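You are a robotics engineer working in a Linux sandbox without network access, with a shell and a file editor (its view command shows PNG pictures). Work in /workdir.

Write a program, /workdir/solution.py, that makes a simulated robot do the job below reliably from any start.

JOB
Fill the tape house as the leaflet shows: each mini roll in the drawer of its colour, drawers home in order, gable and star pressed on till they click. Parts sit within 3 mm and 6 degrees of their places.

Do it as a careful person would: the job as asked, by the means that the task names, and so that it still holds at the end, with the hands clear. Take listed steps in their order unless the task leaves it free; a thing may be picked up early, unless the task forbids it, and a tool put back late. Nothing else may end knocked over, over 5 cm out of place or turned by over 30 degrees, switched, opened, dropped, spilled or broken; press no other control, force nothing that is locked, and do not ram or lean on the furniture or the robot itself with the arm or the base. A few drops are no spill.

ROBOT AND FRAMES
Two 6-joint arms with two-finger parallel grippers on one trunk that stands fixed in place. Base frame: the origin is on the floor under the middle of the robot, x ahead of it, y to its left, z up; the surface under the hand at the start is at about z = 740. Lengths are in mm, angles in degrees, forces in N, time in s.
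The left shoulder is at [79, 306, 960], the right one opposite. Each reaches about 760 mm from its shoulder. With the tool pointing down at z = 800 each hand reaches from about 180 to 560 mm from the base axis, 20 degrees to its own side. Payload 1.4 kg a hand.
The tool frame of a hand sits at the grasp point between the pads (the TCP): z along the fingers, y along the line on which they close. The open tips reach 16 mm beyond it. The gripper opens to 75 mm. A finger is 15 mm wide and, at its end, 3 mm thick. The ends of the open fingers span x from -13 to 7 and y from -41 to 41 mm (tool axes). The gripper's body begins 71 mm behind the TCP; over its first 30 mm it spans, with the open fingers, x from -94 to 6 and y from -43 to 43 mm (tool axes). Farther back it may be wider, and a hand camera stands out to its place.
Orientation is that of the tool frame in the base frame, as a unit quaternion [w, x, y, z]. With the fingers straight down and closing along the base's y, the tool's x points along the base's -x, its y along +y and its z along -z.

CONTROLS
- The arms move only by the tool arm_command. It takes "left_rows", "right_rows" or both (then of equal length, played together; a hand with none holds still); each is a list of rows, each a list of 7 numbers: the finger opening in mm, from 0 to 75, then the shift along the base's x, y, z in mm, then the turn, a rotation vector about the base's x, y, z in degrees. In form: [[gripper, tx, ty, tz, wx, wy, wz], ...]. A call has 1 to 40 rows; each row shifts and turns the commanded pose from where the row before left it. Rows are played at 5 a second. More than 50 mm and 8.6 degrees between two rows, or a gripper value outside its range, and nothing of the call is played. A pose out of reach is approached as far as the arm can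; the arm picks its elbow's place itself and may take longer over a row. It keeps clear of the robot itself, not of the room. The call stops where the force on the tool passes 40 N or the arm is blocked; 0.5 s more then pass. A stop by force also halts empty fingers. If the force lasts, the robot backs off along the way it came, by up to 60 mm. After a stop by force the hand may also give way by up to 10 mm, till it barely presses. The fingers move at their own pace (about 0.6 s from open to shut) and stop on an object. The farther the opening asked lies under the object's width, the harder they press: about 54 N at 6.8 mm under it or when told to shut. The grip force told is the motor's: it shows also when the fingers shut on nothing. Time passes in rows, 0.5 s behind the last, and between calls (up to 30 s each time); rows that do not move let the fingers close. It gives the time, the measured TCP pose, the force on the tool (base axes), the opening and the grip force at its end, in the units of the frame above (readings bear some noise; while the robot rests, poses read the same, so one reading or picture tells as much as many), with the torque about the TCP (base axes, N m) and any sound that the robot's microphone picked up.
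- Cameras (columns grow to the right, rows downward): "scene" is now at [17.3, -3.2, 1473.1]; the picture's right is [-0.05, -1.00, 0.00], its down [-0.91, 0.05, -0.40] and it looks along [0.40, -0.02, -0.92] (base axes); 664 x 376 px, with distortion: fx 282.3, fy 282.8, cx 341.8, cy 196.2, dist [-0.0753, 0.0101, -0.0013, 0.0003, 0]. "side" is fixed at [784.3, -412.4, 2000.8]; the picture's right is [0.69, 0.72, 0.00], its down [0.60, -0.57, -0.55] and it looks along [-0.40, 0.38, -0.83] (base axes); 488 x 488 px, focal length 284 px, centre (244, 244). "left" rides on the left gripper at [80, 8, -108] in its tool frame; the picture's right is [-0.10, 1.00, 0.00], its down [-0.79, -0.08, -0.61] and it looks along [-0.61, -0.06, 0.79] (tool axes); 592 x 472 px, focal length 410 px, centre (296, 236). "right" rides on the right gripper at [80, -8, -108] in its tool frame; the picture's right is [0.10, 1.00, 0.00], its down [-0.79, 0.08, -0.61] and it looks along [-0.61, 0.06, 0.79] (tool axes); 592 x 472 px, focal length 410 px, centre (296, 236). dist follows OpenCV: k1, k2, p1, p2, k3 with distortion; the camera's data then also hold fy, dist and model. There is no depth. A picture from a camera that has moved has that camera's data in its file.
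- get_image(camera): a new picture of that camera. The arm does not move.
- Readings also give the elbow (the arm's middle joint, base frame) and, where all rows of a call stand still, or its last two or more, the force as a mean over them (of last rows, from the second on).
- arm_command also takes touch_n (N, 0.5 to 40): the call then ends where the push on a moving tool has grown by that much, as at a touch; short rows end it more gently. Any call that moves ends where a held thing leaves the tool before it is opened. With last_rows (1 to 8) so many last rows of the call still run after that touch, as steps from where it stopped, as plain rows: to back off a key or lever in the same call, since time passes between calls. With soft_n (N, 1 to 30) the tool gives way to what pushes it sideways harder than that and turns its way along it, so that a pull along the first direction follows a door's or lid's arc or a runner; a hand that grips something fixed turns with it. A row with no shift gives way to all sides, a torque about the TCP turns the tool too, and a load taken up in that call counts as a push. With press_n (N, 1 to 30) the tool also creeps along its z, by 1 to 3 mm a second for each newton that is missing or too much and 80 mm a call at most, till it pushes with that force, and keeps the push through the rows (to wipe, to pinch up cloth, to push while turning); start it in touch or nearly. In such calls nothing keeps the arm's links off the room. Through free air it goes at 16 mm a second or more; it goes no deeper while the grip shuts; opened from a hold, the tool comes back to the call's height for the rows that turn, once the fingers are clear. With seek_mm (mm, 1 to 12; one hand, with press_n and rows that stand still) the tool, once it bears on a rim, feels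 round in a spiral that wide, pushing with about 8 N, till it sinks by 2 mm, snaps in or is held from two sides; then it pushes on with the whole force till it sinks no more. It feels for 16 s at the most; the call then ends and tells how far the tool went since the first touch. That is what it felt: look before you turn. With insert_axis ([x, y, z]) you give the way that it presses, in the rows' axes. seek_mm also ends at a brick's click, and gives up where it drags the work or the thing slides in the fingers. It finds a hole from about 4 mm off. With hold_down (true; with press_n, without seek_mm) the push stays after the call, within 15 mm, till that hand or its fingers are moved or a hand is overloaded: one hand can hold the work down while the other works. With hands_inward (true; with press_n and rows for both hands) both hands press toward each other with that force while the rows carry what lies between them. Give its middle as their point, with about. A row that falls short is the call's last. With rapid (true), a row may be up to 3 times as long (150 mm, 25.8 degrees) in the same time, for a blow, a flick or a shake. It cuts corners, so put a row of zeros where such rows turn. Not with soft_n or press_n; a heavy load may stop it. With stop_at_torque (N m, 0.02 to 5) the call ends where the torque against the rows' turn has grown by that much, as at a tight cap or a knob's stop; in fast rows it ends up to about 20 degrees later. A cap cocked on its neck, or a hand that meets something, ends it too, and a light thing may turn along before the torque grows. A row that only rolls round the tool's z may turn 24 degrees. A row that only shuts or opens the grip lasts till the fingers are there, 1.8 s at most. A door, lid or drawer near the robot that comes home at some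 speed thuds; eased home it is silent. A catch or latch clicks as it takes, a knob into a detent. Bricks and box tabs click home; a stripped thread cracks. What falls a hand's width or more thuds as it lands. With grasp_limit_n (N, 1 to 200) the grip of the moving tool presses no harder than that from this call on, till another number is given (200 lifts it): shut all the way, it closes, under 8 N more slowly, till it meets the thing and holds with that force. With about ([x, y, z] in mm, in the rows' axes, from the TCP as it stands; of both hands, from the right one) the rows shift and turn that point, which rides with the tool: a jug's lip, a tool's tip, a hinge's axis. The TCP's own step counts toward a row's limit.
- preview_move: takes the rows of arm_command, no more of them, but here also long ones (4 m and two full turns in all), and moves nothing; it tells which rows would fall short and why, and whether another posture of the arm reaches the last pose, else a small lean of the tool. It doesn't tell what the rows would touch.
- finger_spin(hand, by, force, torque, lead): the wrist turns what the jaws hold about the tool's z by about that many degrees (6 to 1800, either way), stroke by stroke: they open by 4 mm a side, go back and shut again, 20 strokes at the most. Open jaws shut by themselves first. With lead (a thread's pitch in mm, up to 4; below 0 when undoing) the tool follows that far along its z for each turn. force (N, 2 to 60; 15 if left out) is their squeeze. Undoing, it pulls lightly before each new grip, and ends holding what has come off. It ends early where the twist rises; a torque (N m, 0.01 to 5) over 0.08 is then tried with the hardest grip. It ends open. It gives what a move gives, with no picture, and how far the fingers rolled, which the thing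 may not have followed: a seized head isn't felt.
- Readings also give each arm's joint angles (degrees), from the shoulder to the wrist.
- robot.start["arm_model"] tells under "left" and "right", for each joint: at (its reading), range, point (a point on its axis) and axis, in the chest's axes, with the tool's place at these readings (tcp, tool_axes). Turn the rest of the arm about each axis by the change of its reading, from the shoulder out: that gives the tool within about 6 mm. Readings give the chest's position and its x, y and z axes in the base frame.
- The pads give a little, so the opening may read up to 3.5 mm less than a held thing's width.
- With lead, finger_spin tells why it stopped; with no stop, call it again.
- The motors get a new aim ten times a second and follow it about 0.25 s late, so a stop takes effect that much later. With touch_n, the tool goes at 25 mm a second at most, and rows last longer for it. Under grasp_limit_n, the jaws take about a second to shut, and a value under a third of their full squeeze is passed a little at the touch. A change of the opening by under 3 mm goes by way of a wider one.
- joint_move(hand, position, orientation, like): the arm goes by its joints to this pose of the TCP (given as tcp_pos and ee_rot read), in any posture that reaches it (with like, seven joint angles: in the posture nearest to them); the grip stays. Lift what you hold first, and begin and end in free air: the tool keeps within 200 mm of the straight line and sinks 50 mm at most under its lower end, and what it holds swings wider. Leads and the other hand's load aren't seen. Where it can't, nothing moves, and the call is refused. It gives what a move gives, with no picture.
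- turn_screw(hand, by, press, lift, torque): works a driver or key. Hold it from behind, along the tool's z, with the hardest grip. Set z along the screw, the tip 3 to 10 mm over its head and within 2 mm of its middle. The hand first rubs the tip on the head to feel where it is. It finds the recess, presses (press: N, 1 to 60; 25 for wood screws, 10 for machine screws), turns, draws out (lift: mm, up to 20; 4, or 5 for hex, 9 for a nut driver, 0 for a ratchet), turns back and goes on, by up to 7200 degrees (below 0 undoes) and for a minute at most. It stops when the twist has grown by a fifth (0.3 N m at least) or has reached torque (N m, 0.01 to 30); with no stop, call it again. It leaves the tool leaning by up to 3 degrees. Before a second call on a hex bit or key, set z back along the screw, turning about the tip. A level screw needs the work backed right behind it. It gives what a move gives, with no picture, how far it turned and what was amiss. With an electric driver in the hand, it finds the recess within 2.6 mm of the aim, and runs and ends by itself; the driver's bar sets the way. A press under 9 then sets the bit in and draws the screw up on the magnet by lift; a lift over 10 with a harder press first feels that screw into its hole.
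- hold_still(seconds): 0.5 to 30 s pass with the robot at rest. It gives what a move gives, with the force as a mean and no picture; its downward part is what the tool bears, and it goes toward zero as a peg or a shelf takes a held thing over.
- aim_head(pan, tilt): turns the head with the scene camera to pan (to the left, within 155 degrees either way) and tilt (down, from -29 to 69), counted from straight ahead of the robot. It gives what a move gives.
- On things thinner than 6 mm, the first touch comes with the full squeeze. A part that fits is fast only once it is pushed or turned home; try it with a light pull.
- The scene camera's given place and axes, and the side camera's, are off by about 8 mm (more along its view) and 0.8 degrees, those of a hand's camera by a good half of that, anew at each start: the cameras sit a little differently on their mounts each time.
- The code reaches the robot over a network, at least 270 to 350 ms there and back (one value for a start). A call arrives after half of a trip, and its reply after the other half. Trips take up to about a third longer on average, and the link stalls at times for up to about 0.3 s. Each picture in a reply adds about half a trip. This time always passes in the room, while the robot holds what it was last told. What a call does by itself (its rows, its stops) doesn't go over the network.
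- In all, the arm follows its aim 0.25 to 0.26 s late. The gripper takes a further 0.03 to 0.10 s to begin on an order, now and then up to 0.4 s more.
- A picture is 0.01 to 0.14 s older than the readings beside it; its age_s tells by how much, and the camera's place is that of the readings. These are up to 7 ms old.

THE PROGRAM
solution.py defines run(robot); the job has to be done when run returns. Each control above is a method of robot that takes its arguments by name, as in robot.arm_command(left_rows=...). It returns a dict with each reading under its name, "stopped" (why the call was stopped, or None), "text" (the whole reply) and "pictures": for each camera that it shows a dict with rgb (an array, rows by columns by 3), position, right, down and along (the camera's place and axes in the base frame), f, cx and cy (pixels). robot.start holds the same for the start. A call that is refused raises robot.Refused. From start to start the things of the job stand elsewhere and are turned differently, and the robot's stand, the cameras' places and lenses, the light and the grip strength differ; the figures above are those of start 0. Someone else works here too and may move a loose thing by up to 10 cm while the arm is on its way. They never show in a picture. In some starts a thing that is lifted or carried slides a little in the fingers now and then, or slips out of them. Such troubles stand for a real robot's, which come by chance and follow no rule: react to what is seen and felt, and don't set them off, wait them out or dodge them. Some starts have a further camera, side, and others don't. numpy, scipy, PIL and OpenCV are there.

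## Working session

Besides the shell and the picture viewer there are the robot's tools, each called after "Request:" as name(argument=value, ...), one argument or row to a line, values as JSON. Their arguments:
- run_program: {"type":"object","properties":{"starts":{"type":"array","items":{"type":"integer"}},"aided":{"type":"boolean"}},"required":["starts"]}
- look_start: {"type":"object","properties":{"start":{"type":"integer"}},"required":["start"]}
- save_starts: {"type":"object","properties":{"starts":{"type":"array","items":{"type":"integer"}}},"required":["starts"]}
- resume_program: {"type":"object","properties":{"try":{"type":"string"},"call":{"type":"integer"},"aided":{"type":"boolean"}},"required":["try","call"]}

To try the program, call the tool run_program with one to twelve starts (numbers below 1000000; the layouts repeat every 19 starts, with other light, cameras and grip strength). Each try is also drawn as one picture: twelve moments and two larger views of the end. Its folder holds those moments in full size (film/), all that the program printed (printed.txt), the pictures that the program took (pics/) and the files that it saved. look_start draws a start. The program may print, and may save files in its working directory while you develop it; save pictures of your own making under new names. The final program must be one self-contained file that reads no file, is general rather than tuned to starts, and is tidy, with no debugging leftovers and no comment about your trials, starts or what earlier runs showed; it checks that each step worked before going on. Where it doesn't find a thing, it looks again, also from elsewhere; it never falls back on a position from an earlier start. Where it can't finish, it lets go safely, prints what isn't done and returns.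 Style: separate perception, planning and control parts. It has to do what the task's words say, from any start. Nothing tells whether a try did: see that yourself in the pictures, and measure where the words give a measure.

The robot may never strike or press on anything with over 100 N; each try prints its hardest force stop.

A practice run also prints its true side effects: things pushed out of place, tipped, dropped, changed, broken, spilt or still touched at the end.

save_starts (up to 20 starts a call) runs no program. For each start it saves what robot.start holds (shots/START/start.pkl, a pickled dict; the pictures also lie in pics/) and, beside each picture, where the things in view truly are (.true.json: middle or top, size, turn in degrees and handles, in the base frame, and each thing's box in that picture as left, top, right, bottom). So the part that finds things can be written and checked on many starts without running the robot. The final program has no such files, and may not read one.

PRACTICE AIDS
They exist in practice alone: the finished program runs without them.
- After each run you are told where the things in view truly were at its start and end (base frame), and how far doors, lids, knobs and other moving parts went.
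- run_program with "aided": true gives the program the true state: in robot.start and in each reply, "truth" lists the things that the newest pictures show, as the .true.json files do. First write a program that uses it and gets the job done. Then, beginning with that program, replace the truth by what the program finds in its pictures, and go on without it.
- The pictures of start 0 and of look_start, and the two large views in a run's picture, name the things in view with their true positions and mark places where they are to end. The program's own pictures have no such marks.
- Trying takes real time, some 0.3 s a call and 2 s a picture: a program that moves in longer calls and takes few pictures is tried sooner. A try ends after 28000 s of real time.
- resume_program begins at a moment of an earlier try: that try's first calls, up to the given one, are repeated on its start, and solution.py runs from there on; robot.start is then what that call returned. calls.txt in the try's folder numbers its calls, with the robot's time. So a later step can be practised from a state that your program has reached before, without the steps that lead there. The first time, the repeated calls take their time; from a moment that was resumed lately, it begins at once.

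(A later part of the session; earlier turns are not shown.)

Request:
run_program(
  starts=[140,141,142,143,144,145,146,147,148,149,150,151],
  aided=true,
)

```text
start 140: the program ran to its end; ended at 1299 s after 744 calls; force stops 0; side effects: none; picture: runs/032_start140/film.png
truly, at the start (base frame, mm): plywood house middle [533.0, -153.0, 787.0], turned -84.0 degrees; little drawer middle [641.0, -261.0, 753.0], turned 118.0 degrees; mini roll middle [535.0, 258.0, 747.0], turned 63.0 degrees; little drawer middle [551.0, 130.0, 753.0], turned 103.0 degrees; mini roll middle [377.0, -318.0, 747.0], turned 55.0 degrees; little drawer middle [334.0, -493.0, 753.0], turned -38.0 degrees; mini roll middle [371.0, 38.0, 747.0], turned 158.0 degrees; little drawer middle [365.0, -135.0, 753.0], turned -59.0 degrees; mini roll middle [614.0, 282.0, 747.0], turned 86.0 degrees; little drawer middle [664.0, -458.0, 753.0], turned 21.0 degrees; mini roll middle [431.0, -544.0, 747.0], turned -130.0 degrees; little drawer middle [440.0, 211.0, 753.0], turned -103.0 degrees; mini roll middle [396.0, 325.0, 747.0], turned 61.0 degrees; little drawer middle [642.0, -168.0, 753.0], turned 39.0 degrees; mini roll middle [479.0, -651.0, 747.0], turned 174.0 degrees; little drawer middle [562.0, -434.0, 753.0], turned -107.0 degrees
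truly, at the end (base frame, mm): plywood house middle [493.0, 14.0, 787.0], turned -92.0 degrees; little drawer middle [470.0, 94.0, 808.0], turned -92.0 degrees; mini roll middle [478.0, 95.0, 807.0], turned 14.0 degrees; little drawer middle [469.0, 41.0, 808.0], turned -92.0 degrees; little drawer middle [467.0, -11.0, 808.0], turned -92.0 degrees; little drawer middle [466.0, -64.0, 808.0], turned -92.0 degrees; little drawer middle [470.0, 95.0, 777.0], turned -92.0 degrees; little drawer middle [469.0, 41.0, 777.0], turned -92.0 degrees; mini roll middle [475.0, 41.0, 775.0], turned 57.0 degrees; little drawer middle [467.0, -11.0, 777.0], turned -92.0 degrees; little drawer middle [466.0, -64.0, 777.0], turned -92.0 degrees; gable middle [478.0, 15.0, 865.0], turned -92.0 degrees; star middle [478.0, 15.0, 928.0], turned -91.0 degrees; star block middle [519.0, -327.0, 749.0], turned -94.0 degrees
The tape house is filled, and gable and star have clicked.
calls 744 t 1299.1 cpu 111

start 141: the program ran to its end; ended at 487 s after 271 calls; force stops 0; side effects: none; picture: runs/032_start141/film.png
truly, at the start (base frame, mm): plywood house middle [428.0, -89.0, 787.0], turned 151.0 degrees; little drawer middle [509.0, -434.0, 753.0], turned 120.0 degrees; mini roll middle [457.0, 278.0, 747.0], turned 16.0 degrees; little drawer middle [549.0, 313.0, 753.0], turned -17.0 degrees; mini roll middle [765.0, -299.0, 747.0], turned -177.0 degrees; little drawer middle [502.0, -574.0, 753.0], turned 64.0 degrees; mini roll middle [647.0, 78.0, 747.0], turned 174.0 degrees; little drawer middle [316.0, 369.0, 753.0], turned -3.0 degrees; mini roll middle [591.0, -59.0, 747.0], turned 166.0 degrees; little drawer middle [641.0, -400.0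, 753.0], turned -75.0 degrees; mini roll middle [757.0, -481.0, 747.0], turned -120.0 degrees; little drawer middle [617.0, -200.0, 753.0], turned -123.0 degrees; mini roll middle [443.0, 129.0, 747.0], turned 72.0 degrees; little drawer middle [412.0, 421.0, 753.0], turned 142.0 degrees; mini roll middle [636.0, -577.0, 747.0], turned 123.0 degrees; little drawer middle [368.0, -258.0, 753.0], turned -153.0 degrees
truly, at the end (base frame, mm): plywood house middle [486.0, 15.0, 787.0], turned -92.0 degrees; little drawer middle [464.0, 96.0, 808.0], turned -92.0 degrees; little drawer middle [360.0, 16.0, 753.0], turned -92.0 degrees; mini roll middle [721.0, -363.0, 747.0], turned 175.0 degrees; little drawer middle [502.0, -574.0, 753.0], turned 64.0 degrees; mini roll middle [647.0, 78.0, 747.0], turned 174.0 degrees; little drawer middle [316.0, 369.0, 753.0], turned -3.0 degrees; mini roll middle [427.0, -199.0, 747.0], turned 165.0 degrees; little drawer middle [641.0, -400.0, 753.0], turned -75.0 degrees; mini roll middle [531.0, -501.0, 747.0], turned -152.0 degrees; little drawer middle [546.0, -201.0, 753.0], turned -90.0 degrees; mini roll middle [408.0, 224.0, 747.0], turned 71.0 degrees; little drawer middle [412.0, 421.0, 753.0], turned 142.0 degrees; mini roll middle [636.0, -577.0, 747.0], turned 123.0 degrees; little drawer middle [368.0, -258.0, 753.0], turned -153.0 degrees; mini roll middle [393.0, -357.0, 747.0], turned 74.0 degrees
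Could not finish the white roll and drawer, as the white roll does not show where it should.
Not done: the white roll and drawer; the green roll and drawer; the yellow roll and drawer; the blue roll and drawer; the orange roll and drawer; the purple roll and drawer; the pink roll and drawer; the gable; putting the gable's rest back; the star; putting the star's block back; the last check; taking the hands away.
calls 271 t 487.0 cpu 52

start 142: the program ran to its end; ended at 1590 s after 856 calls; force stops 0; side effects: none; picture: runs/032_start142/film.png
truly, at the start (base frame, mm): plywood house middle [425.0, -76.0, 787.0], turned -179.0 degrees; little drawer middle [516.0, -343.0, 753.0], turned -151.0 degrees; mini roll middle [384.0, 83.0, 747.0], turned 99.0 degrees; little drawer middle [556.0, 63.0, 753.0], turned 81.0 degrees; mini roll middle [441.0, -490.0, 747.0], turned 18.0 degrees; little drawer middle [625.0, -263.0, 753.0], turned 172.0 degrees; mini roll middle [624.0, -64.0, 747.0], turned 30.0 degrees; little drawer middle [517.0, 268.0, 753.0], turned -73.0 degrees; mini roll middle [406.0, 152.0, 747.0], turned 57.0 degrees; little drawer middle [668.0, -503.0, 753.0], turned 40.0 degrees; mini roll middle [372.0, -245.0, 747.0], turned 150.0 degrees; little drawer middle [311.0, 210.0, 753.0], turned -23.0 degrees; mini roll middle [404.0, 447.0, 747.0], turned -91.0 degrees; little drawer middle [773.0, 218.0, 753.0], turned -80.0 degrees; mini roll middle [456.0, -177.0, 747.0], turned 38.0 degrees; little drawer middle [294.0, -370.0, 753.0], turned 144.0 degrees
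truly, at the end (base frame, mm): plywood house middle [500.0, 16.0, 787.0], turned -91.0 degrees; little drawer middle [475.0, 95.0, 808.0], turned -90.0 degrees; little drawer middle [475.0, 43.0, 808.0], turned -91.0 degrees; little drawer middle [474.0, -11.0, 808.0], turned -91.0 degrees; little drawer middle [473.0, -64.0, 808.0], turned -91.0 degrees; little drawer middle [476.0, 96.0, 777.0], turned -90.0 degrees; little drawer middle [475.0, 42.0, 777.0], turned -91.0 degrees; little drawer middle [475.0, -10.0, 777.0], turned -91.0 degrees; little drawer middle [474.0, -64.0, 777.0], turned -91.0 degrees; gable middle [485.0, 16.0, 865.0], turned -91.0 degrees; star middle [485.0, 16.0, 928.0], turned -91.0 degrees; star block middle [538.0, -205.0, 749.0], turned -84.0 degrees
The tape house is filled, and gable and star have clicked.
calls 856 t 1590.0 cpu 132

start 143: the program ran to its end; ended at 1555 s after 880 calls; force stops 0; side effects: none; picture: runs/032_start143/film.png
truly, at the start (base frame, mm): plywood house middle [384.0, 7.0, 787.0], turned 97.0 degrees; little drawer middle [517.0, -106.0, 753.0], turned -99.0 degrees; mini roll middle [406.0, 275.0, 747.0], turned 115.0 degrees; little drawer middle [440.0, 431.0, 753.0], turned -175.0 degrees; mini roll middle [479.0, -314.0, 747.0], turned 139.0 degrees; little drawer middle [585.0, -269.0, 753.0], turned 97.0 degrees; mini roll middle [629.0, 322.0, 747.0], turned -79.0 degrees; little drawer middle [677.0, 125.0, 753.0], turned -115.0 degrees; mini roll middle [532.0, 135.0, 747.0], turned 154.0 degrees; little drawer middle [659.0, -385.0, 753.0], turned 22.0 degrees; mini roll middle [688.0, -146.0, 747.0], turned -11.0 degrees; little drawer middle [509.0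, 242.0, 753.0], turned -33.0 degrees; mini roll middle [500.0, 542.0, 747.0], turned 149.0 degrees; little drawer middle [526.0, 362.0, 753.0], turned -179.0 degrees; mini roll middle [653.0, 14.0, 747.0], turned 146.0 degrees; little drawer middle [386.0, -234.0, 753.0], turned -47.0 degrees
truly, at the end (base frame, mm): plywood house middle [510.0, 19.0, 787.0], turned -92.0 degrees; little drawer middle [487.0, 99.0, 808.0], turned -92.0 degrees; little drawer middle [486.0, 46.0, 808.0], turned -92.0 degrees; little drawer middle [485.0, -6.0, 808.0], turned -92.0 degrees; little drawer middle [483.0, -60.0, 808.0], turned -92.0 degrees; little drawer middle [488.0, 100.0, 777.0], turned -92.0 degrees; little drawer middle [486.0, 46.0, 777.0], turned -92.0 degrees; little drawer middle [485.0, -7.0, 777.0], turned -92.0 degrees; little drawer middle [483.0, -60.0, 777.0], turned -92.0 degrees; gable middle [495.0, 19.0, 865.0], turned -92.0 degrees; star middle [495.0, 19.0, 928.0], turned -91.0 degrees
The tape house is filled, and gable and star have clicked.
calls 880 t 1554.4 cpu 136

start 144: the program ran to its end; ended at 1386 s after 779 calls; force stops 0; side effects: none; picture: runs/032_start144/film.png
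truly, at the start (base frame, mm): plywood house middle [559.0, -91.0, 787.0], turned -87.0 degrees; little drawer middle [391.0, -140.0, 753.0], turned -32.0 degrees; mini roll middle [519.0, 196.0, 747.0], turned -155.0 degrees; little drawer middle [444.0, 396.0, 753.0], turned 90.0 degrees; mini roll middle [468.0, -208.0, 747.0], turned -169.0 degrees; little drawer middle [389.0, -621.0, 753.0], turned -48.0 degrees; mini roll middle [665.0, 41.0, 747.0], turned -139.0 degrees; little drawer middle [394.0, 200.0, 753.0], turned 20.0 degrees; mini roll middle [377.0, 12.0, 747.0], turned -136.0 degrees; little drawer middle [677.0, -416.0, 753.0], turned 94.0 degrees; mini roll middle [318.0, -225.0, 747.0], turned -164.0 degrees; little drawer middle [668.0, -143.0, 753.0], turned 14.0 degrees; mini roll middle [455.0, 67.0, 747.0], turned -19.0 degrees; little drawer middle [557.0, 419.0, 753.0], turned 86.0 degrees; mini roll middle [279.0, -430.0, 747.0], turned -165.0 degrees; little drawer middle [548.0, -416.0, 753.0], turned -126.0 degrees
truly, at the end (base frame, mm): plywood house middle [494.0, 20.0, 787.0], turned -90.0 degrees; little drawer middle [470.0, 99.0, 808.0], turned -90.0 degrees; mini roll middle [476.0, 99.0, 807.0], turned 119.0 degrees; little drawer middle [469.0, 46.0, 808.0], turned -90.0 degrees; mini roll middle [475.0, 47.0, 807.0], turned -124.0 degrees; little drawer middle [469.0, -6.0, 808.0], turned -90.0 degrees; mini roll middle [475.0, -7.0, 807.0], turned 154.0 degrees; little drawer middle [468.0, -59.0, 808.0], turned -90.0 degrees; mini roll middle [473.0, -60.0, 807.0], turned -177.0 degrees; little drawer middle [470.0, 99.0, 777.0], turned -90.0 degrees; mini roll middle [476.0, 101.0, 775.0], turned -66.0 degrees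; little drawer middle [470.0, 47.0, 777.0], turned -90.0 degrees; mini roll middle [475.0, 48.0, 775.0], turned -122.0 degrees; little drawer middle [469.0, -7.0, 777.0], turned -91.0 degrees; mini roll middle [476.0, -5.0, 775.0], turned -80.0 degrees; little drawer middle [469.0, -60.0, 777.0], turned -90.0 degrees
The tape house is filled, and gable and star have clicked.
calls 779 t 1385.5 cpu 112

start 145: the program ran to its end; ended at 1295 s after 739 calls; force stops 0; side effects: none; picture: runs/032_start145/film.png
truly, at the start (base frame, mm): plywood house middle [553.0, -28.0, 787.0], turned -89.0 degrees; little drawer middle [400.0, -19.0, 753.0], turned 14.0 degrees; mini roll middle [593.0, 472.0, 747.0], turned -64.0 degrees; little drawer middle [379.0, 139.0, 753.0], turned -177.0 degrees; mini roll middle [442.0, -235.0, 747.0], turned 165.0 degrees; little drawer middle [492.0, -404.0, 753.0], turned -35.0 degrees; mini roll middle [471.0, 248.0, 747.0], turned -126.0 degrees; little drawer middle [405.0, 390.0, 753.0], turned 60.0 degrees; mini roll middle [452.0, 121.0, 747.0], turned 170.0 degrees; little drawer middle [634.0, -252.0, 753.0], turned 175.0 degrees; little drawer middle [544.0, 200.0, 753.0], turned 98.0 degrees; mini roll middle [321.0, 218.0, 747.0], turned -54.0 degrees; little drawer middle [546.0, 335.0, 753.0], turned 133.0 degrees; mini roll middle [714.0, -552.0, 747.0], turned 146.0 degrees; little drawer middle [643.0, 76.0, 753.0], turned 91.0 degrees; mini roll middle [455.0, -167.0, 747.0], turned 101.0 degrees
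truly, at the end (base frame, mm): plywood house middle [488.0, 5.0, 787.0], turned -91.0 degrees; little drawer middle [464.0, 85.0, 808.0], turned -91.0 degrees; mini roll middle [470.0, 83.0, 807.0], turned -124.0 degrees; little drawer middle [464.0, 31.0, 808.0], turned -91.0 degrees; little drawer middle [463.0, -21.0, 808.0], turned -91.0 degrees; little drawer middle [461.0, -75.0, 808.0], turned -91.0 degrees; little drawer middle [465.0, 84.0, 777.0], turned -91.0 degrees; little drawer middle [464.0, 32.0, 777.0], turned -91.0 degrees; little drawer middle [463.0, -21.0, 777.0], turned -91.0 degrees; little drawer middle [462.0, -75.0, 777.0], turned -91.0 degrees; gable middle [473.0, 5.0, 865.0], turned -91.0 degrees; star middle [473.0, 5.0, 928.0], turned -92.0 degrees
The tape house is filled, and gable and star have clicked.
calls 739 t 1295.0 cpu 114

start 146: the program ran to its end; ended at 1503 s after 858 calls; force stops 0; side effects: none; picture: runs/032_start146/film.png
truly, at the start (base frame, mm): plywood house middle [558.0, 30.0, 787.0], turned 94.0 degrees; little drawer middle [451.0, 110.0, 753.0], turned -146.0 degrees; mini roll middle [480.0, 193.0, 747.0], turned 93.0 degrees; little drawer middle [773.0, 327.0, 753.0], turned -105.0 degrees; mini roll middle [463.0, -171.0, 747.0], turned -48.0 degrees; little drawer middle [662.0, -376.0, 753.0], turned -57.0 degrees; mini roll middle [691.0, 503.0, 747.0], turned -166.0 degrees; little drawer middle [508.0, 356.0, 753.0], turned -7.0 degrees; mini roll middle [363.0, 285.0, 747.0], turned 17.0 degrees; little drawer middle [387.0, -295.0, 753.0], turned 174.0 degrees; mini roll middle [620.0, -217.0, 747.0], turned 170.0 degrees; little drawer middle [352.0,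 43.0, 753.0], turned 179.0 degrees; mini roll middle [407.0, 213.0, 747.0], turned 119.0 degrees; little drawer middle [389.0, 409.0, 753.0], turned -88.0 degrees; mini roll middle [533.0, -253.0, 747.0], turned -98.0 degrees; little drawer middle [370.0, -460.0, 753.0], turned -9.0 degrees
truly, at the end (base frame, mm): plywood house middle [485.0, 6.0, 787.0], turned -92.0 degrees; little drawer middle [463.0, 87.0, 808.0], turned -92.0 degrees; little drawer middle [461.0, 34.0, 808.0], turned -92.0 degrees; little drawer middle [460.0, -20.0, 808.0], turned -92.0 degrees; mini roll middle [467.0, -20.0, 807.0], turned 162.0 degrees; little drawer middle [458.0, -73.0, 808.0], turned -92.0 degrees; little drawer middle [463.0, 86.0, 777.0], turned -92.0 degrees; little drawer middle [461.0, 34.0, 777.0], turned -92.0 degrees; little drawer middle [460.0, -21.0, 777.0], turned -92.0 degrees; little drawer middle [458.0, -73.0, 777.0], turned -92.0 degrees; gable middle [470.0, 6.0, 865.0], turned -92.0 degrees; star middle [470.0, 6.0, 928.0], turned -91.0 degrees
The tape house is filled, and gable and star have clicked.
calls 858 t 1503.0 cpu 128

start 147: the program ran to its end; ended at 1618 s after 895 calls; force stops 0; side effects: none; picture: runs/032_start147/film.png
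truly, at the start (base frame, mm): plywood house middle [538.0, -48.0, 787.0], turned -90.0 degrees; little drawer middle [420.0, -110.0, 753.0], turned 36.0 degrees; mini roll middle [551.0, 116.0, 747.0], turned 116.0 degrees; little drawer middle [499.0, 252.0, 753.0], turned -78.0 degrees; mini roll middle [245.0, -240.0, 747.0], turned 53.0 degrees; little drawer middle [551.0, -453.0, 753.0], turned 159.0 degrees; mini roll middle [656.0, -17.0, 747.0], turned -56.0 degrees; little drawer middle [413.0, 86.0, 753.0], turned 75.0 degrees; mini roll middle [423.0, -19.0, 747.0], turned 145.0 degrees; little drawer middle [462.0, -216.0, 753.0], turned -84.0 degrees; mini roll middle [714.0, -331.0, 747.0], turned -100.0 degrees; little drawer middle [599.0, 468.0, 753.0], turned -110.0 degrees; mini roll middle [443.0, 183.0, 747.0], turned 4.0 degrees; little drawer middle [296.0, 175.0, 753.0], turned -14.0 degrees; mini roll middle [382.0, -489.0, 747.0], turned 134.0 degrees; little drawer middle [570.0, -233.0, 753.0], turned 2.0 degrees
truly, at the end (base frame, mm): plywood house middle [503.0, 13.0, 787.0], turned -92.0 degrees; little drawer middle [480.0, 93.0, 808.0], turned -92.0 degrees; mini roll middle [487.0, 92.0, 807.0], turned 96.0 degrees; little drawer middle [479.0, 40.0, 808.0], turned -92.0 degrees; mini roll middle [486.0, 39.0, 807.0], turned 110.0 degrees; little drawer middle [478.0, -12.0, 808.0], turned -92.0 degrees; little drawer middle [476.0, -65.0, 808.0], turned -92.0 degrees; little drawer middle [481.0, 93.0, 777.0], turned -92.0 degrees; mini roll middle [487.0, 94.0, 775.0], turned 63.0 degrees; little drawer middle [480.0, 40.0, 777.0], turned -92.0 degrees; little drawer middle [478.0, -13.0, 777.0], turned -92.0 degrees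; mini roll middle [484.0, -13.0, 775.0], turned -134.0 degrees; little drawer middle [477.0, -66.0, 777.0], turned -92.0 degrees; gable middle [488.0, 14.0, 865.0], turned -92.0 degrees; star middle [488.0, 14.0, 928.0], turned -91.0 degrees; star block middle [545.0, -354.0, 749.0], turned -120.0 degrees
The tape house is filled, and gable and star have clicked.
calls 895 t 1617.5 cpu 137

start 148: the program ran to its end; ended at 1510 s after 845 calls; force stops 0; side effects: none; picture: runs/032_start148/film.png
truly, at the start (base frame, mm): plywood house middle [362.0, -35.0, 787.0], turned 118.0 degrees; little drawer middle [555.0, -252.0, 753.0], turned 80.0 degrees; mini roll middle [563.0, 60.0, 747.0], turned 4.0 degrees; little drawer middle [644.0, -34.0, 753.0], turned 41.0 degrees; mini roll middle [617.0, -123.0, 747.0], turned 92.0 degrees; little drawer middle [523.0, -149.0, 753.0], turned -125.0 degrees; mini roll middle [406.0, 327.0, 747.0], turned -19.0 degrees; little drawer middle [787.0, 224.0, 753.0], turned 106.0 degrees; mini roll middle [755.0, 312.0, 747.0], turned 133.0 degrees; little drawer middle [299.0, -453.0, 753.0], turned 76.0 degrees; mini roll middle [501.0, -70.0, 747.0], turned -133.0 degrees; little drawer middle [490.0, 135.0, 753.0], turned -10.0 degrees; mini roll middle [349.0, 140.0, 747.0], turned -42.0 degrees; little drawer middle [327.0, 283.0, 753.0], turned -172.0 degrees; mini roll middle [445.0, -228.0, 747.0], turned -45.0 degrees; little drawer middle [346.0, -237.0, 753.0], turned 44.0 degrees
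truly, at the end (base frame, mm): plywood house middle [485.0, 26.0, 787.0], turned -92.0 degrees; little drawer middle [463.0, 107.0, 808.0], turned -92.0 degrees; little drawer middle [461.0, 54.0, 808.0], turned -92.0 degrees; little drawer middle [459.0, 1.0, 808.0], turned -92.0 degrees; little drawer middle [457.0, -52.0, 808.0], turned -92.0 degrees; little drawer middle [463.0, 107.0, 777.0], turned -92.0 degrees; little drawer middle [461.0, 53.0, 777.0], turned -92.0 degrees; little drawer middle [460.0, 0.0, 777.0], turned -92.0 degrees; little drawer middle [458.0, -53.0, 777.0], turned -92.0 degrees; gable middle [470.0, 27.0, 865.0], turned -92.0 degrees; star middle [470.0, 27.0, 928.0], turned 87.0 degrees; star block middle [556.0, -353.0, 749.0], turned -73.0 degrees
The tape house is filled, and gable and star have clicked.
calls 845 t 1510.3 cpu 128

start 149: the program ran to its end; ended at 1344 s after 745 calls; force stops 1, the hardest at 40 N; side effects: none; picture: runs/032_start149/film.png
truly, at the start (base frame, mm): plywood house middle [533.0, 36.0, 787.0], turned -90.0 degrees; little drawer middle [421.0, -328.0, 753.0], turned -132.0 degrees; mini roll middle [286.0, 476.0, 747.0], turned -157.0 degrees; little drawer middle [299.0, 142.0, 753.0], turned -161.0 degrees; mini roll middle [433.0, -143.0, 747.0], turned -153.0 degrees; little drawer middle [394.0, -468.0, 753.0], turned -107.0 degrees; mini roll middle [434.0, 137.0, 747.0], turned -175.0 degrees; little drawer middle [661.0, 5.0, 753.0], turned 138.0 degrees; mini roll middle [407.0, 71.0, 747.0], turned -125.0 degrees; little drawer middle [546.0, -438.0, 753.0], turned -167.0 degrees; mini roll middle [680.0, 150.0, 747.0], turned 25.0 degrees; little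 drawer middle [364.0, 368.0, 753.0], turned -92.0 degrees; mini roll middle [725.0, 265.0, 747.0], turned 125.0 degrees; little drawer middle [475.0, 440.0, 753.0], turned 60.0 degrees; mini roll middle [659.0, -183.0, 747.0], turned 6.0 degrees; little drawer middle [666.0, -263.0, 753.0], turned 158.0 degrees
truly, at the end (base frame, mm): plywood house middle [513.0, 28.0, 787.0], turned -88.0 degrees; little drawer middle [486.0, 107.0, 808.0], turned -88.0 degrees; mini roll middle [493.0, 107.0, 807.0], turned 114.0 degrees; little drawer middle [489.0, 2.0, 808.0], turned -88.0 degrees; little drawer middle [490.0, -52.0, 808.0], turned -89.0 degrees; little drawer middle [487.0, 54.0, 777.0], turned -88.0 degrees; little drawer middle [489.0, 0.0, 777.0], turned -89.0 degrees; little drawer middle [490.0, -53.0, 777.0], turned -88.0 degrees; gable middle [601.0, 312.0, 757.0], turned -91.0 degrees; star middle [591.0, -127.0, 782.0], turned -92.0 degrees; gable rest middle [544.0, 368.0, 748.0], turned -90.0 degrees
Could not finish the gable, as the gable has fallen.
Not done: the gable; putting the gable's rest back; the star; putting the star's block back; the last check; taking the hands away.
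calls 745 t 1343.7 cpu 115

start 150: the program ran to its end; ended at 1532 s after 823 calls; force stops 0; side effects: none; picture: runs/032_start150/film.png
truly, at the start (base frame, mm): plywood house middle [542.0, 83.0, 787.0], turned -95.0 degrees; little drawer middle [515.0, -355.0, 753.0], turned 24.0 degrees; mini roll middle [499.0, 313.0, 747.0], turned -69.0 degrees; little drawer middle [378.0, 78.0, 753.0], turned 157.0 degrees; mini roll middle [308.0, -169.0, 747.0], turned -157.0 degrees; little drawer middle [566.0, -98.0, 753.0], turned 155.0 degrees; mini roll middle [268.0, 124.0, 747.0], turned -177.0 degrees; little drawer middle [377.0, 314.0, 753.0], turned -54.0 degrees; mini roll middle [563.0, 276.0, 747.0], turned 105.0 degrees; little drawer middle [567.0, -456.0, 753.0], turned 111.0 degrees; mini roll middle [425.0, -86.0, 747.0], turned 113.0 degrees; little drawer middle [665.0, 95.0, 753.0], turned -179.0 degrees; mini roll middle [460.0, 398.0, 747.0], turned 92.0 degrees; little drawer middle [801.0, 296.0, 753.0], turned -29.0 degrees; mini roll middle [713.0, -281.0, 747.0], turned 56.0 degrees; little drawer middle [623.0, -206.0, 753.0], turned 67.0 degrees
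truly, at the end (base frame, mm): plywood house middle [495.0, 27.0, 787.0], turned -93.0 degrees; little drawer middle [474.0, 108.0, 808.0], turned -93.0 degrees; mini roll middle [481.0, 106.0, 807.0], turned -92.0 degrees; little drawer middle [472.0, 55.0, 808.0], turned -93.0 degrees; mini roll middle [477.0, 54.0, 807.0], turned -82.0 degrees; little drawer middle [469.0, 2.0, 808.0], turned -93.0 degrees; mini roll middle [474.0, 1.0, 807.0], turned 161.0 degrees; little drawer middle [466.0, -52.0, 808.0], turned -93.0 degrees; mini roll middle [471.0, -52.0, 807.0], turned 40.0 degrees; little drawer middle [475.0, 108.0, 777.0], turned -93.0 degrees; mini roll middle [481.0, 108.0, 775.0], turned 170.0 degrees; little drawer middle [472.0, 55.0, 777.0], turned -93.0 degrees; mini roll middle [478.0, 57.0, 775.0], turned 85.0 degrees; little drawer middle [469.0, 2.0, 777.0], turned -93.0 degrees; mini roll middle [474.0, 1.0, 775.0], turned 112.0 degrees; little drawer middle [466.0, -51.0, 777.0], turned -93.0 degrees
The tape house is filled, and gable and star have clicked.
calls 823 t 1531.8 cpu 129

start 151: the program ran to its end; ended at 1311 s after 747 calls; force stops 0; side effects: none; picture: runs/032_start151/film.png
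truly, at the start (base frame, mm): plywood house middle [546.0, -79.0, 787.0], turned -68.0 degrees; little drawer middle [401.0, 46.0, 753.0], turned 149.0 degrees; mini roll middle [573.0, 430.0, 747.0], turned 134.0 degrees; little drawer middle [372.0, 138.0, 753.0], turned 3.0 degrees; mini roll middle [405.0, -410.0, 747.0], turned 107.0 degrees; little drawer middle [650.0, -511.0, 753.0], turned 8.0 degrees; mini roll middle [325.0, -12.0, 747.0], turned -33.0 degrees; little drawer middle [561.0, 326.0, 753.0], turned 175.0 degrees; mini roll middle [611.0, 90.0, 747.0], turned 36.0 degrees; little drawer middle [326.0, -363.0, 753.0], turned -56.0 degrees; mini roll middle [506.0, -418.0, 747.0], turned 30.0 degrees; little drawer middle [490.0, 110.0, 753.0], turned 72.0 degrees; mini roll middle [499.0, 441.0, 747.0], turned -126.0 degrees; little drawer middle [284.0, 253.0, 753.0], turned 172.0 degrees; mini roll middle [430.0, -242.0, 747.0], turned -122.0 degrees; little drawer middle [671.0, -378.0, 753.0], turned 149.0 degrees
truly, at the end (base frame, mm): plywood house middle [503.0, 20.0, 787.0], turned -91.0 degrees; little drawer middle [479.0, 101.0, 808.0], turned -91.0 degrees; little drawer middle [478.0, 47.0, 808.0], turned -91.0 degrees; little drawer middle [478.0, -5.0, 808.0], turned -91.0 degrees; little drawer middle [477.0, -59.0, 808.0], turned -91.0 degrees; little drawer middle [479.0, 101.0, 777.0], turned -91.0 degrees; little drawer middle [478.0, 47.0, 777.0], turned -91.0 degrees; little drawer middle [478.0, -6.0, 777.0], turned -91.0 degrees; little drawer middle [477.0, -60.0, 777.0], turned -91.0 degrees; gable middle [488.0, 21.0, 865.0], turned -91.0 degrees; star middle [488.0, 21.0, 928.0], turned -91.0 degrees
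The tape house is filled, and gable and star have clicked.
calls 747 t 1310.5 cpu 120
```

```bash
cd /workdir/dev; python3 r9.py 032 | cut -c1-220; for s in 141 149; do echo == $s; grep -n '!!' ../runs/032_start$s/notes.txt | cut -c1-200; done; for d in ../runs/032_*; do echo $d $(grep -c '!!' $d/notes.txt); done
```

```text
140 D -2 -2 -2 -1 -2 -2 -2 -1 R 2.0,1.3 1.0,0.2 -0.0,0.2 -0.9,-0.1 0.8,0.0 0.2,0.2 0.9,1.7 1.0,0.2
141 D -1 . . . . . . . R -1.0,-0.8 . . . . . . .
142 D -3 -2 -2 -2 -2 -2 -1 -1 R -0.5,0.4 1.0,0.1 -1.3,0.1 -0.8,-0.8 0.5,1.1 -0.4,0.1 1.0,1.1 .
143 D -2 -2 -1 -1 -1 -2 -1 -1 R -0.8,-1.0 -0.6,-0.1 1.1,-1.6 1.0,-0.8 0.0,-0.1 -1.0,0.2 -0.0,0.2 .
144 D -1 -2 -2 -3 -1 -1 -2 -2 R 0.1,0.1 0.1,1.1 -0.2,-0.9 -1.5,-0.9 -0.2,1.8 -1.0,1.0 0.7,2.0 .
145 D -2 -1 -1 -2 -1 -1 -1 -1 R 0.1,-1.2 0.7,0.6 -1.0,0.2 -0.7,-1.0 -0.5,0.3 -0.3,0.1 -0.6,-1.9 -1.0,0.9
146 D -1 -2 -1 -1 -1 -2 -1 -1 R -1.0,0.2 0.9,1.3 1.0,-0.4 -0.8,0.2 -3.0,2.1* 2.0,0.4 -1.0,0.2 .
147 D -3 -2 -1 -2 -2 -1 -1 -1 R 1.0,-1.0 1.0,-1.1 -0.6,0.2 0.7,0.4 0.3,0.9 0.8,-1.2 -0.0,0.2 .
148 D -1 -2 -2 -2 -1 -2 -1 -1 R -1.1,-0.1 0.3,-0.8 0.6,-0.2 -0.3,0.2 -1.2,0.2 -1.0,-0.4 -0.0,0.2 -0.0,1.2
149 D -1 -2 -1 -2 -1 -2 -2 -2 R 0.9,-0.1 1.0,-0.1 -0.3,-0.1 1.2,-2.1 0.3,-1.1 0.0,0.4 1.0,0.1 .
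150 D -2 -1 -1 -1 -1 -1 -1 -1 R 1.1,-1.4 -1.1,-0.4 -0.7,-0.7 -0.8,-0.6 0.2,1.0 0.3,2.3 -0.7,-0.7 .
151 D -2 -2 -1 -1 -2 -2 -1 -1 R 0.8,-1.4 -0.0,1.1 1.0,1.1 -1.0,1.7 0.0,-0.9 0.7,-0.9 -0.0,1.5 -2.0,1.5*
== 141
65:[82 154] !! the white roll does not show where it should
216:[233 433] !! the white roll does not show where it should
225:[241 444] !! the white roll does not show where it should
234:[249 455] !! the white roll does not show where it should
243:[257 466] !! the white roll does not show where it should
254:[269 480] !! the white roll does not show where it should
== 149
23:[25 50] !! a pose is out of reach
75:[78 154] !! the left arm stopped: stopped in row 5 (left hand): the force on the tool passed its limit at 40 N (the readings are from after the stop); the commanded pose is now the measured one
239:[235 416] !! the white drawer slips in the fingers
432:[410 726] !! the yellow drawer has moved in the fingers
792:[743 1338] !! the left arm stopped: stopped in row 8 (left hand): the held thing left the tool; the commanded pose is now the measured one
794:[744 1339] !! the gable has fallen
796:[744 1339] !! the gable has fallen
798:[744 1339] !! the gable has fallen
800:[744 1339] !! the gable has fallen
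../runs/032_start140 4
../runs/032_start141 6
../runs/032_start142 3
../runs/032_start143 3
../runs/032_start144 0
../runs/032_start145 1
../runs/032_start146 2
../runs/032_start147 2
../runs/032_start148 1
../runs/032_start149 9
../runs/032_start150 3
../runs/032_start151 1
```

```bash
cd /workdir/dev; cat src/75_skills.py
```

```text
# =============================================================================
# Control: taking, carrying and sliding things, guided by the hand's camera
# =============================================================================

def misfit(a, b, lever=40.0):
    """How far apart two poses are, with their turn counted at a lever's length."""
    step = to_step(inverse(a) @ b)
    return np.linalg.norm(np.r_[step[:3], lever * np.radians(step[3:])])


def watch(arm, *things, witness=None):
    """Takes a picture in which the things have to show, and a second one if they do not. A witness looks too."""
    for _ in range(2):
        unseen = things
        for viewer in filter(None, (arm, witness)):
            viewer.look()
            unseen = [thing for thing in unseen if not arm.world.shows(thing)]
        if not unseen:
            return
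        for thing in unseen:
            thing.loosen(thing.play)
    lost = unseen[0] if unseen[0].shape is ROLL or isinstance(unseen[0].root, Arm) else unseen[0].root
    lost.missed += LOST
    lost.lapses += not isinstance(lost.bearer, Thing)
    raise Trouble(f"the {unseen[0]} does not show where it should")


def settle(arm, goal, things, tolerance, tries=3, lever=15.0, witness=None):
    """Looks and corrects till the tool is at a goal, which is a function of the estimate."""
    planned = goal()
    for left in range(tries, -1, -1):
        watch(arm, *things, witness=witness)
        if misfit(planned, goal()) > 25:
            raise Trouble(f"the {things[0]} has moved")
        spot = arm.load.place if arm.load else shift(z=10.0)
        miss = misfit(arm.pose @ spot, goal() @ spot, lever)
        if miss < tolerance * (1 + (tries - left) / 9) or not left:
            return miss
        if miss > 6.0:
            arm.straight(goal(), speed=30.0)
        else:
            arm.nudge(goal(), spot[:3, 3], lever)


def reach(arm, thing, grasp):
    """Brings the hand down to a grasp."""
    def tool(height=0.0):
        return shift(z=height) @ thing.pose @ grasp.landing

    arm.travel(tool(grasp.lift), grip=grasp.opening)
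    try:
        settle(arm, lambda: tool(grasp.lift), [thing], 5.0 if grasp.width > 10 else 1.5)
    except Trouble:
        arm.mishaps.append(tool())
        raise
    thing.root.first_pose = thing.root.home
    arm.straight(tool(), speed=45.0)
    try:
        if grasp.width and thing.shape is not HOUSE and not Space(arm.world, arm, [thing]).blind(arm.pose[None])[0]:
            settle(arm, tool, [thing], 2.0, tries=1)
    except Trouble:
        rise(arm, grasp.lift)
        raise


def clasp(arm, thing, grasp):
    """Shuts the fingers on a thing, which lines it up between the pads."""
    along_pads = to_step(inverse(arm.pose) @ thing.pose @ grasp.landing) * (1, 0, 1, 0, 1, 0)
    if grasp.pull:
        drawn = thing.pose @ shift(-grasp.pull) @ inverse(thing.pose) @ arm.pose
        arm.set_grip(45.0, grasp_limit_n=25.0)
        arm.move(arm.solve(between(arm.pose, drawn, 7)[1:]), np.linspace(41.0, 17.0, 7), touching=True)
    arm.set_grip(0.0, grasp_limit_n=25.0 if thing.shape in SMALL else 50.0)
    if not max(0.7, grasp.width - 5.0) < arm.opening < grasp.width + 2.5:
        arm.set_grip(grasp.opening)
        arm.mishaps.append(arm.pose)
        thing.root.missed = LOST
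        raise Trouble(f"the fingers did not close on the {thing} as they should")
    closing = np.abs(grasp.seat[:3, 1])
    play = np.r_[3.0 - 2.6 * closing, 0.7 + 3.0 * closing]
    thing.put(arm, from_step(along_pads) @ inverse(grasp.seat), play / 3, play)
    arm.load, arm.grasp = thing, grasp


def release(arm, opening):
    """Opens the fingers, and returns the pose in which they leave their load."""
    place = arm.load.pose
    arm.set_grip(min(MAX_OPENING, opening))
    arm.load.put_on_table(place, sliding(2.0, 2.0))
    arm.load = None
    return place


def check_load(arm):
    """Shuts the fingers once more, and notes if their load has slipped out."""
    arm.set_grip(0.0)
    if arm.opening < arm.grasp.width - 6.0:
        arm.load.put_on_table(arm.load.pose, sliding(30.0, 30.0))
        arm.load.missed, arm.load = LOST, None


def rise(arm, height, speed=60.0):
    arm.straight(shift(z=height) @ arm.pose, speed=speed)


def pick(arm, thing, grasp, height=12.0):
    """Takes a thing and lifts it. If it slides in the fingers and stays behind, it is let go again."""
    reach(arm, thing, grasp)
    stand, seat = thing.bearer, thing.place
    clasp(arm, thing, grasp)
    low, level = arm.pose, thing.pose[2, 3]
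    with contextlib.suppress(Trouble):
        rise(arm, height, speed=40.0)
    if arm.opening > grasp.width - 6.0:
        if not Space(arm.world, arm).blind(arm.pose[None])[0]:
            watch(arm, thing)
        lifted = thing.pose[2, 3] - level
        if (arm.pose - low)[2, 3] - lifted < 0.65 * height:
            return rise(arm, height - lifted) if stand and lifted < PEG + 5.0 else None
        arm.straight(shift(z=-lifted) @ arm.pose, speed=20.0, touching=True)
    release(arm, grasp.opening)
    if stand:
        thing.put(stand, seat, floating(0.5, 1.0), floating(0.5, 1.0))
    rise(arm, grasp.lift)
    raise Trouble(f"the {thing} slips in the fingers")


def askew(arm):
    """Whether the load has moved far in the fingers, or cannot be made out there."""
    return arm.load.missed > 1 or misfit(arm.load.place, inverse(arm.grasp.seat)) > 11.0


def set_down(arm, goal):
    """Carries the load to a pose on the table, and lets it go there."""
    thing, grasp = arm.load, arm.grasp

    def tool(height):
        if not askew(arm):
            return shift(z=height) @ goal @ inverse(thing.place)
        (landing,), (cost,) = landings(arm.world, arm, goal[None])
        return shift(z=height) @ required(landing if np.isfinite(cost) else None, f"set the {thing} down there")

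    arm.travel(tool(38.0 if thing.missed > 1 else 13.0))
    arm.look()
    arm.straight(tool(-0.5), speed=30.0, touching=True)
    release(arm, grasp.opening)
    rise(arm, grasp.lift)
    watch(arm, thing)


def lay_down(arm):
    """Lowers the load straight down to the table, and lets it go."""
    height = skin_of([arm.load], np.eye(4))[:, 2].min() - TABLE
    with contextlib.suppress(Trouble):
        arm.straight(shift(z=-height) @ arm.pose, speed=20.0, touching=True)
    release(arm, arm.grasp.opening)
    rise(arm, arm.grasp.lift)


def carry_out(thing, move):
    pick(move.arm, thing, move.grasp)
    set_down(move.arm, move.goal)


def slide(thing, move):
    """Slides a thing over the table, in a grip or before the shut fingers."""
    arm, grasp = move.arm, move.grasp
    reach(arm, thing, grasp)
    _, tools = course(thing, move)
    if grasp.width:
        clasp(arm, thing, grasp)
        try:
            arm.follow(shift(z=3.0 * (thing.shape in SMALL)) @ tools, speed=70.0, touching=True)
        finally:
            release(arm, grasp.opening)
        thing.loosen(sliding(4.0, 8.0) * (thing.shape in SMALL))
    else:
        thing.put_on_table(move.goal, sliding(20.0, 15.0))
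        thing.missed = LOST
        climb = 3.0 * (thing.shape is ROLL) * np.linspace(0, 1, len(tools)) ** 0.5  # Bearing down would upend a roll.
        arm.follow(shift(z=climb) @ tools, speed=40.0, touching=True)
    rise(arm, grasp.lift)
    if grasp.width:
        watch(arm, thing)
    else:
        arm.look()
        find(arm.world, thing)


# =============================================================================
# Control: rolls into drawers, drawers into cubbies
# =============================================================================

def leave_in(drawer, roll):
    """Notes that a roll has been left at its aim in a drawer, where it has yet to be seen."""
    roll.put(drawer, ROLL_AIM @ ROLL_SEAT, IN_DRAWER, IN_DRAWER)
    roll.missed = LOST
    drawer.loosen(sliding(0.5, 0.5))


def drop_in(arm, drawer, yaw):
    """Lets the held roll go at a drawer's rim, turned by a yaw in the drawer's frame. Lower, it could tip the drawer."""
    roll = arm.load

    def tool(height):
        return shift(z=height) @ drawer.pose @ OVER_RIM @ turn("z", yaw) @ inverse(roll.place)

    arm.travel(tool(12.0))
    watch(arm, drawer, roll)
    arm.straight(tool(0.0), speed=25.0)
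    if settle(arm, lambda: tool(0.0), [drawer, roll], 1.15, tries=9, lever=8.0) > 3.0:
        raise Trouble(f"the {roll} does not come over its drawer")
    release(arm, 50.0)
    leave_in(drawer, roll)
    rise(arm, 10.0)
    with contextlib.suppress(Trouble):  # A roll that does not show may lean on the rim. Centring lays it flat.
        watch(arm, drawer, roll)


def centre(arm, roll, seat, drawn):
    """Draws a roll to its aim with a fingertip in its core."""
    drawer = roll.bearer

    def tool(height):
        return shift(z=height) @ drawer.pose @ seat

    arm.travel(tool(18.0), grip=0.0)
    settle(arm, lambda: tool(18.0), [drawer], 3.5, lever=0.0)
    arm.straight(tool(0.0), speed=25.0)
    settle(arm, lambda: tool(0.0), [drawer], 1.5, tries=2, lever=0.0)
    leave_in(drawer, roll)
    arm.nudge(drawer.pose @ drawn, np.array([0.0, 0.0, 14.0]), 5.0)
    arm.straight(tool(24.0), speed=40.0)
    watch(arm, drawer, roll)


class Entry:
    """Leads a held drawer into its cubby: one corner first, then along the wall and the floor that it meets.

    The house slides at a light touch, so the drawer is not pushed on before it is seen to be in line. The wall is the
    one on the arm's own side; bearing on the other one would cant the soft wrist.
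    """

    def __init__(self, arm, house):
        self.arm, self.house, self.side = arm, house, arm.chain.side
        self.drawer, self.cubby = arm.load, CUBBIES[arm.load.name]

    def tool(self, stage):
        if askew(self.arm):
            raise Trouble(f"the {self.drawer} has moved in the fingers")
        return self.house.pose @ entering(self.cubby, self.side, *stage) @ inverse(self.drawer.place)

    def corner(self):
        """The leading corner's depth in the cubby, and the room at the cubby's mouth from the wall and the floor."""
        place = inverse(self.house.pose @ self.cubby) @ self.drawer.pose
        corner = carry(place, (24, 24 * self.side, 0))
        depth = corner[0] + 24.3
        _, y, z = corner - depth * place[:3, 0]
        return depth, (24.75 - self.side * y, z - 0.3)

    def feel(self, *stages):
        self.arm.straight(*map(self.tool, stages), speed=20.0, touching=stages[-1] != NOSED_IN)
        self.house.loosen(sliding(1.0, 0.5))
        watch(self.arm, self.house, self.drawer)
        return self.corner()

    def lodge(self):
        """Puts the corner in, and moves it to the wall before the floor, whose friction would hold it back."""
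        depth, rooms = self.feel(NOSED_IN)
        for wall in (-2.0, -3.5, -5.0):
            if depth < 1.0 or min(rooms) < -1.8 or max(rooms) < 1.2:
                break
            depth, rooms = self.feel((NOSED_IN[0], 1.0, wall, 3.0), (NOSED_IN[0], 1.0, wall, wall / 2))
        return depth > 1.0 and min(rooms) > -1.8 and max(rooms) < 1.6

    def back_out(self):
        self.arm.straight(shift(-max(0.0, 12.0 + self.corner()[0])) @ self.arm.pose, speed=25.0, touching=True)

    def approach(self):
        self.arm.travel(self.tool(BEFORE_CUBBY))
        settle(self.arm, lambda: self.tool(BEFORE_CUBBY), [self.house, self.drawer], 5.0)

    def lead_in(self):
        arm, things = self.arm, [self.house, self.drawer]
        for _ in range(4):
            arm.straight(self.tool(POISED), speed=25.0)
            settle(arm, lambda: self.tool(POISED), things, 1.6)
            if self.lodge() and all(self.feel(*stages)[0] > stages[-1][0] - 6.0 for stages in glides(self.cubby)):
                return
            self.back_out()
            watch(arm, *things)
        raise Trouble(f"the {self.drawer} catches on the house")

    def run(self):
        try:
            self.lead_in()
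        except Trouble:
            self.back_out()
            raise
        seat = self.cubby @ shift(self.corner()[0] - 48.3, 0.0, 0.5)
        release(self.arm, 60.0)
        self.drawer.put(self.house, seat, IN_CUBBY, IN_CUBBY)


IN_CUBBY = np.array([2.5, 0.5, 0.25, 0.2, 0.3, 1.0])
IN_DRAWER = np.array([2.3, 2.3, 0.3, 0.3, 0.3, 0.0])


def sticking_out(drawer):
    return -(inverse(CUBBIES[drawer.name]) @ drawer.place)[0, 3]


def push_home(arm, house, drawer):
    """Pushes a drawer's front, to either side of its knob, till it is seen to be flush with the house."""
    cubby = CUBBIES[drawer.name]

    def tool(out):
        return house.pose @ cubby @ shift(-out) @ PUSHING_SEAT

    for past in (4.0, 6.0, 8.0):
        if misfit(arm.pose, tool(sticking_out(drawer))) > 40:
            arm.travel(tool(sticking_out(drawer) + 26.0), grip=PUSHING_OPENING)
        else:
            arm.straight(tool(sticking_out(drawer) + 16.0), speed=50.0)
            arm.set_grip(PUSHING_OPENING)
        watch(arm, house)
        arm.straight(tool(sticking_out(drawer) + 4.0), tool(-past), speed=25.0, touching=True)
        drawer.put(house, cubby @ shift(z=0.5), IN_CUBBY, IN_CUBBY)
        house.loosen(sliding(1.5, 0.7))
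        arm.straight(tool(14.0), speed=40.0, touching=True)
        arm.straight(tool(20.0), house.pose @ cubby @ CHECKING_SEATS[arm.chain.side], speed=120.0, grip=70.0)
        watch(arm, house, drawer)
        if sticking_out(drawer) < 1.8:
            return
    raise Trouble(f"the {drawer} does not go home")


# =============================================================================
# Control: pressing on the gable and the star
# =============================================================================

class Fitting:
    """Sinks a held part's pegs into their holes while the other hand's camera looks on, and presses till it clicks."""

    def __init__(self, arm, bearer, seat):
        self.arm, self.part, self.bearer, self.seat = arm, arm.load, bearer, seat
        self.witness = None
        self.things = [bearer, self.part]
        self.lever = 60.0 if self.part.shape is GABLE else 10.0

    def tool(self, height):
        return self.bearer.pose @ shift(z=height) @ self.seat @ inverse(self.part.place)

    def offset(self):
        return (inverse(self.bearer.pose @ self.seat) @ self.part.pose)[:3, 3]

    def look(self):
        self.bearer.root.loosen(sliding(1.0, 0.5))
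        self.part.loosen(self.part.play / 4)
        watch(self.arm, *self.things, witness=self.witness)

    def approach(self):
        arm, other = self.arm, self.arm.other
        arm.travel(self.tool(PEG + 18.0))
        target = pose(carry(self.bearer.pose @ self.seat, (0, 0, 10)))
        view = plan_witness(arm.world, other, target, arm, [self.tool(-10.0), arm.pose])
        if view is not None:
            with contextlib.suppress(NoWay):
                other.travel(view, grip=MAX_OPENING, alone=False)
                self.witness = other
        settle(arm, lambda: self.tool(PEG + 18.0), self.things, 5.0, witness=self.witness)
        arm.straight(self.tool(PEG + 3.0), speed=25.0)
        if settle(arm, lambda: self.tool(PEG + 3.0), self.things, 2.0, lever=self.lever, witness=self.witness) > 5:
            raise Trouble(f"the {self.part} does not come over its place")

    def wipe(self, count):
        """Slides the part over where its holes seem to be, and each time a little to another side of that."""
        over, aside = self.tool(self.offset()[2]), carry(turn("z", 137.5 * count), (min(0.2 * count, 1.2), 0, 0))
        toward = (over @ self.part.place - self.part.pose)[:3, 3] + aside
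        beyond = self.part.pose[:3, 3] + toward * (1 + 1.5 / np.linalg.norm(toward))
        self.arm.wipe(pose(beyond - (over @ self.part.place)[:3, 3]) @ over, self.part.pose[:3, 3], 2.0)

    def sink(self):
        forces = [5.0, 10.0, 15.0, 20.0, 28.0]
        self.arm.straight(self.tool(PEG - 5.0), speed=15.0, touching=True)
        for count in range(16):
            if self.arm.clicked:
                return
            self.look()
            sunk = self.offset()[2] < PEG - 2.5
            if sunk and forces and np.linalg.norm(self.offset()[:2]) < 4.5:
                self.arm.press(self.tool(0.0), self.part.pose[:3, 3], forces.pop(0))
            elif not sunk and count < 11:
                self.wipe(count)
            else:
                break
        raise Trouble(f"the {self.part} does not click home")

    def run(self):
        arm = self.arm
        self.approach()
        arm.clicked = False
        try:
            self.sink()
        except Trouble:
            if not arm.clicked:
                rise(arm, PEG + 14.0 - self.offset()[2], speed=20.0)
                raise
        release(arm, arm.grasp.opening)
        self.part.put(self.bearer, self.seat, floating(0.5, 0.5), floating(1.0, 1.0))
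        rise(arm, arm.grasp.lift)
```

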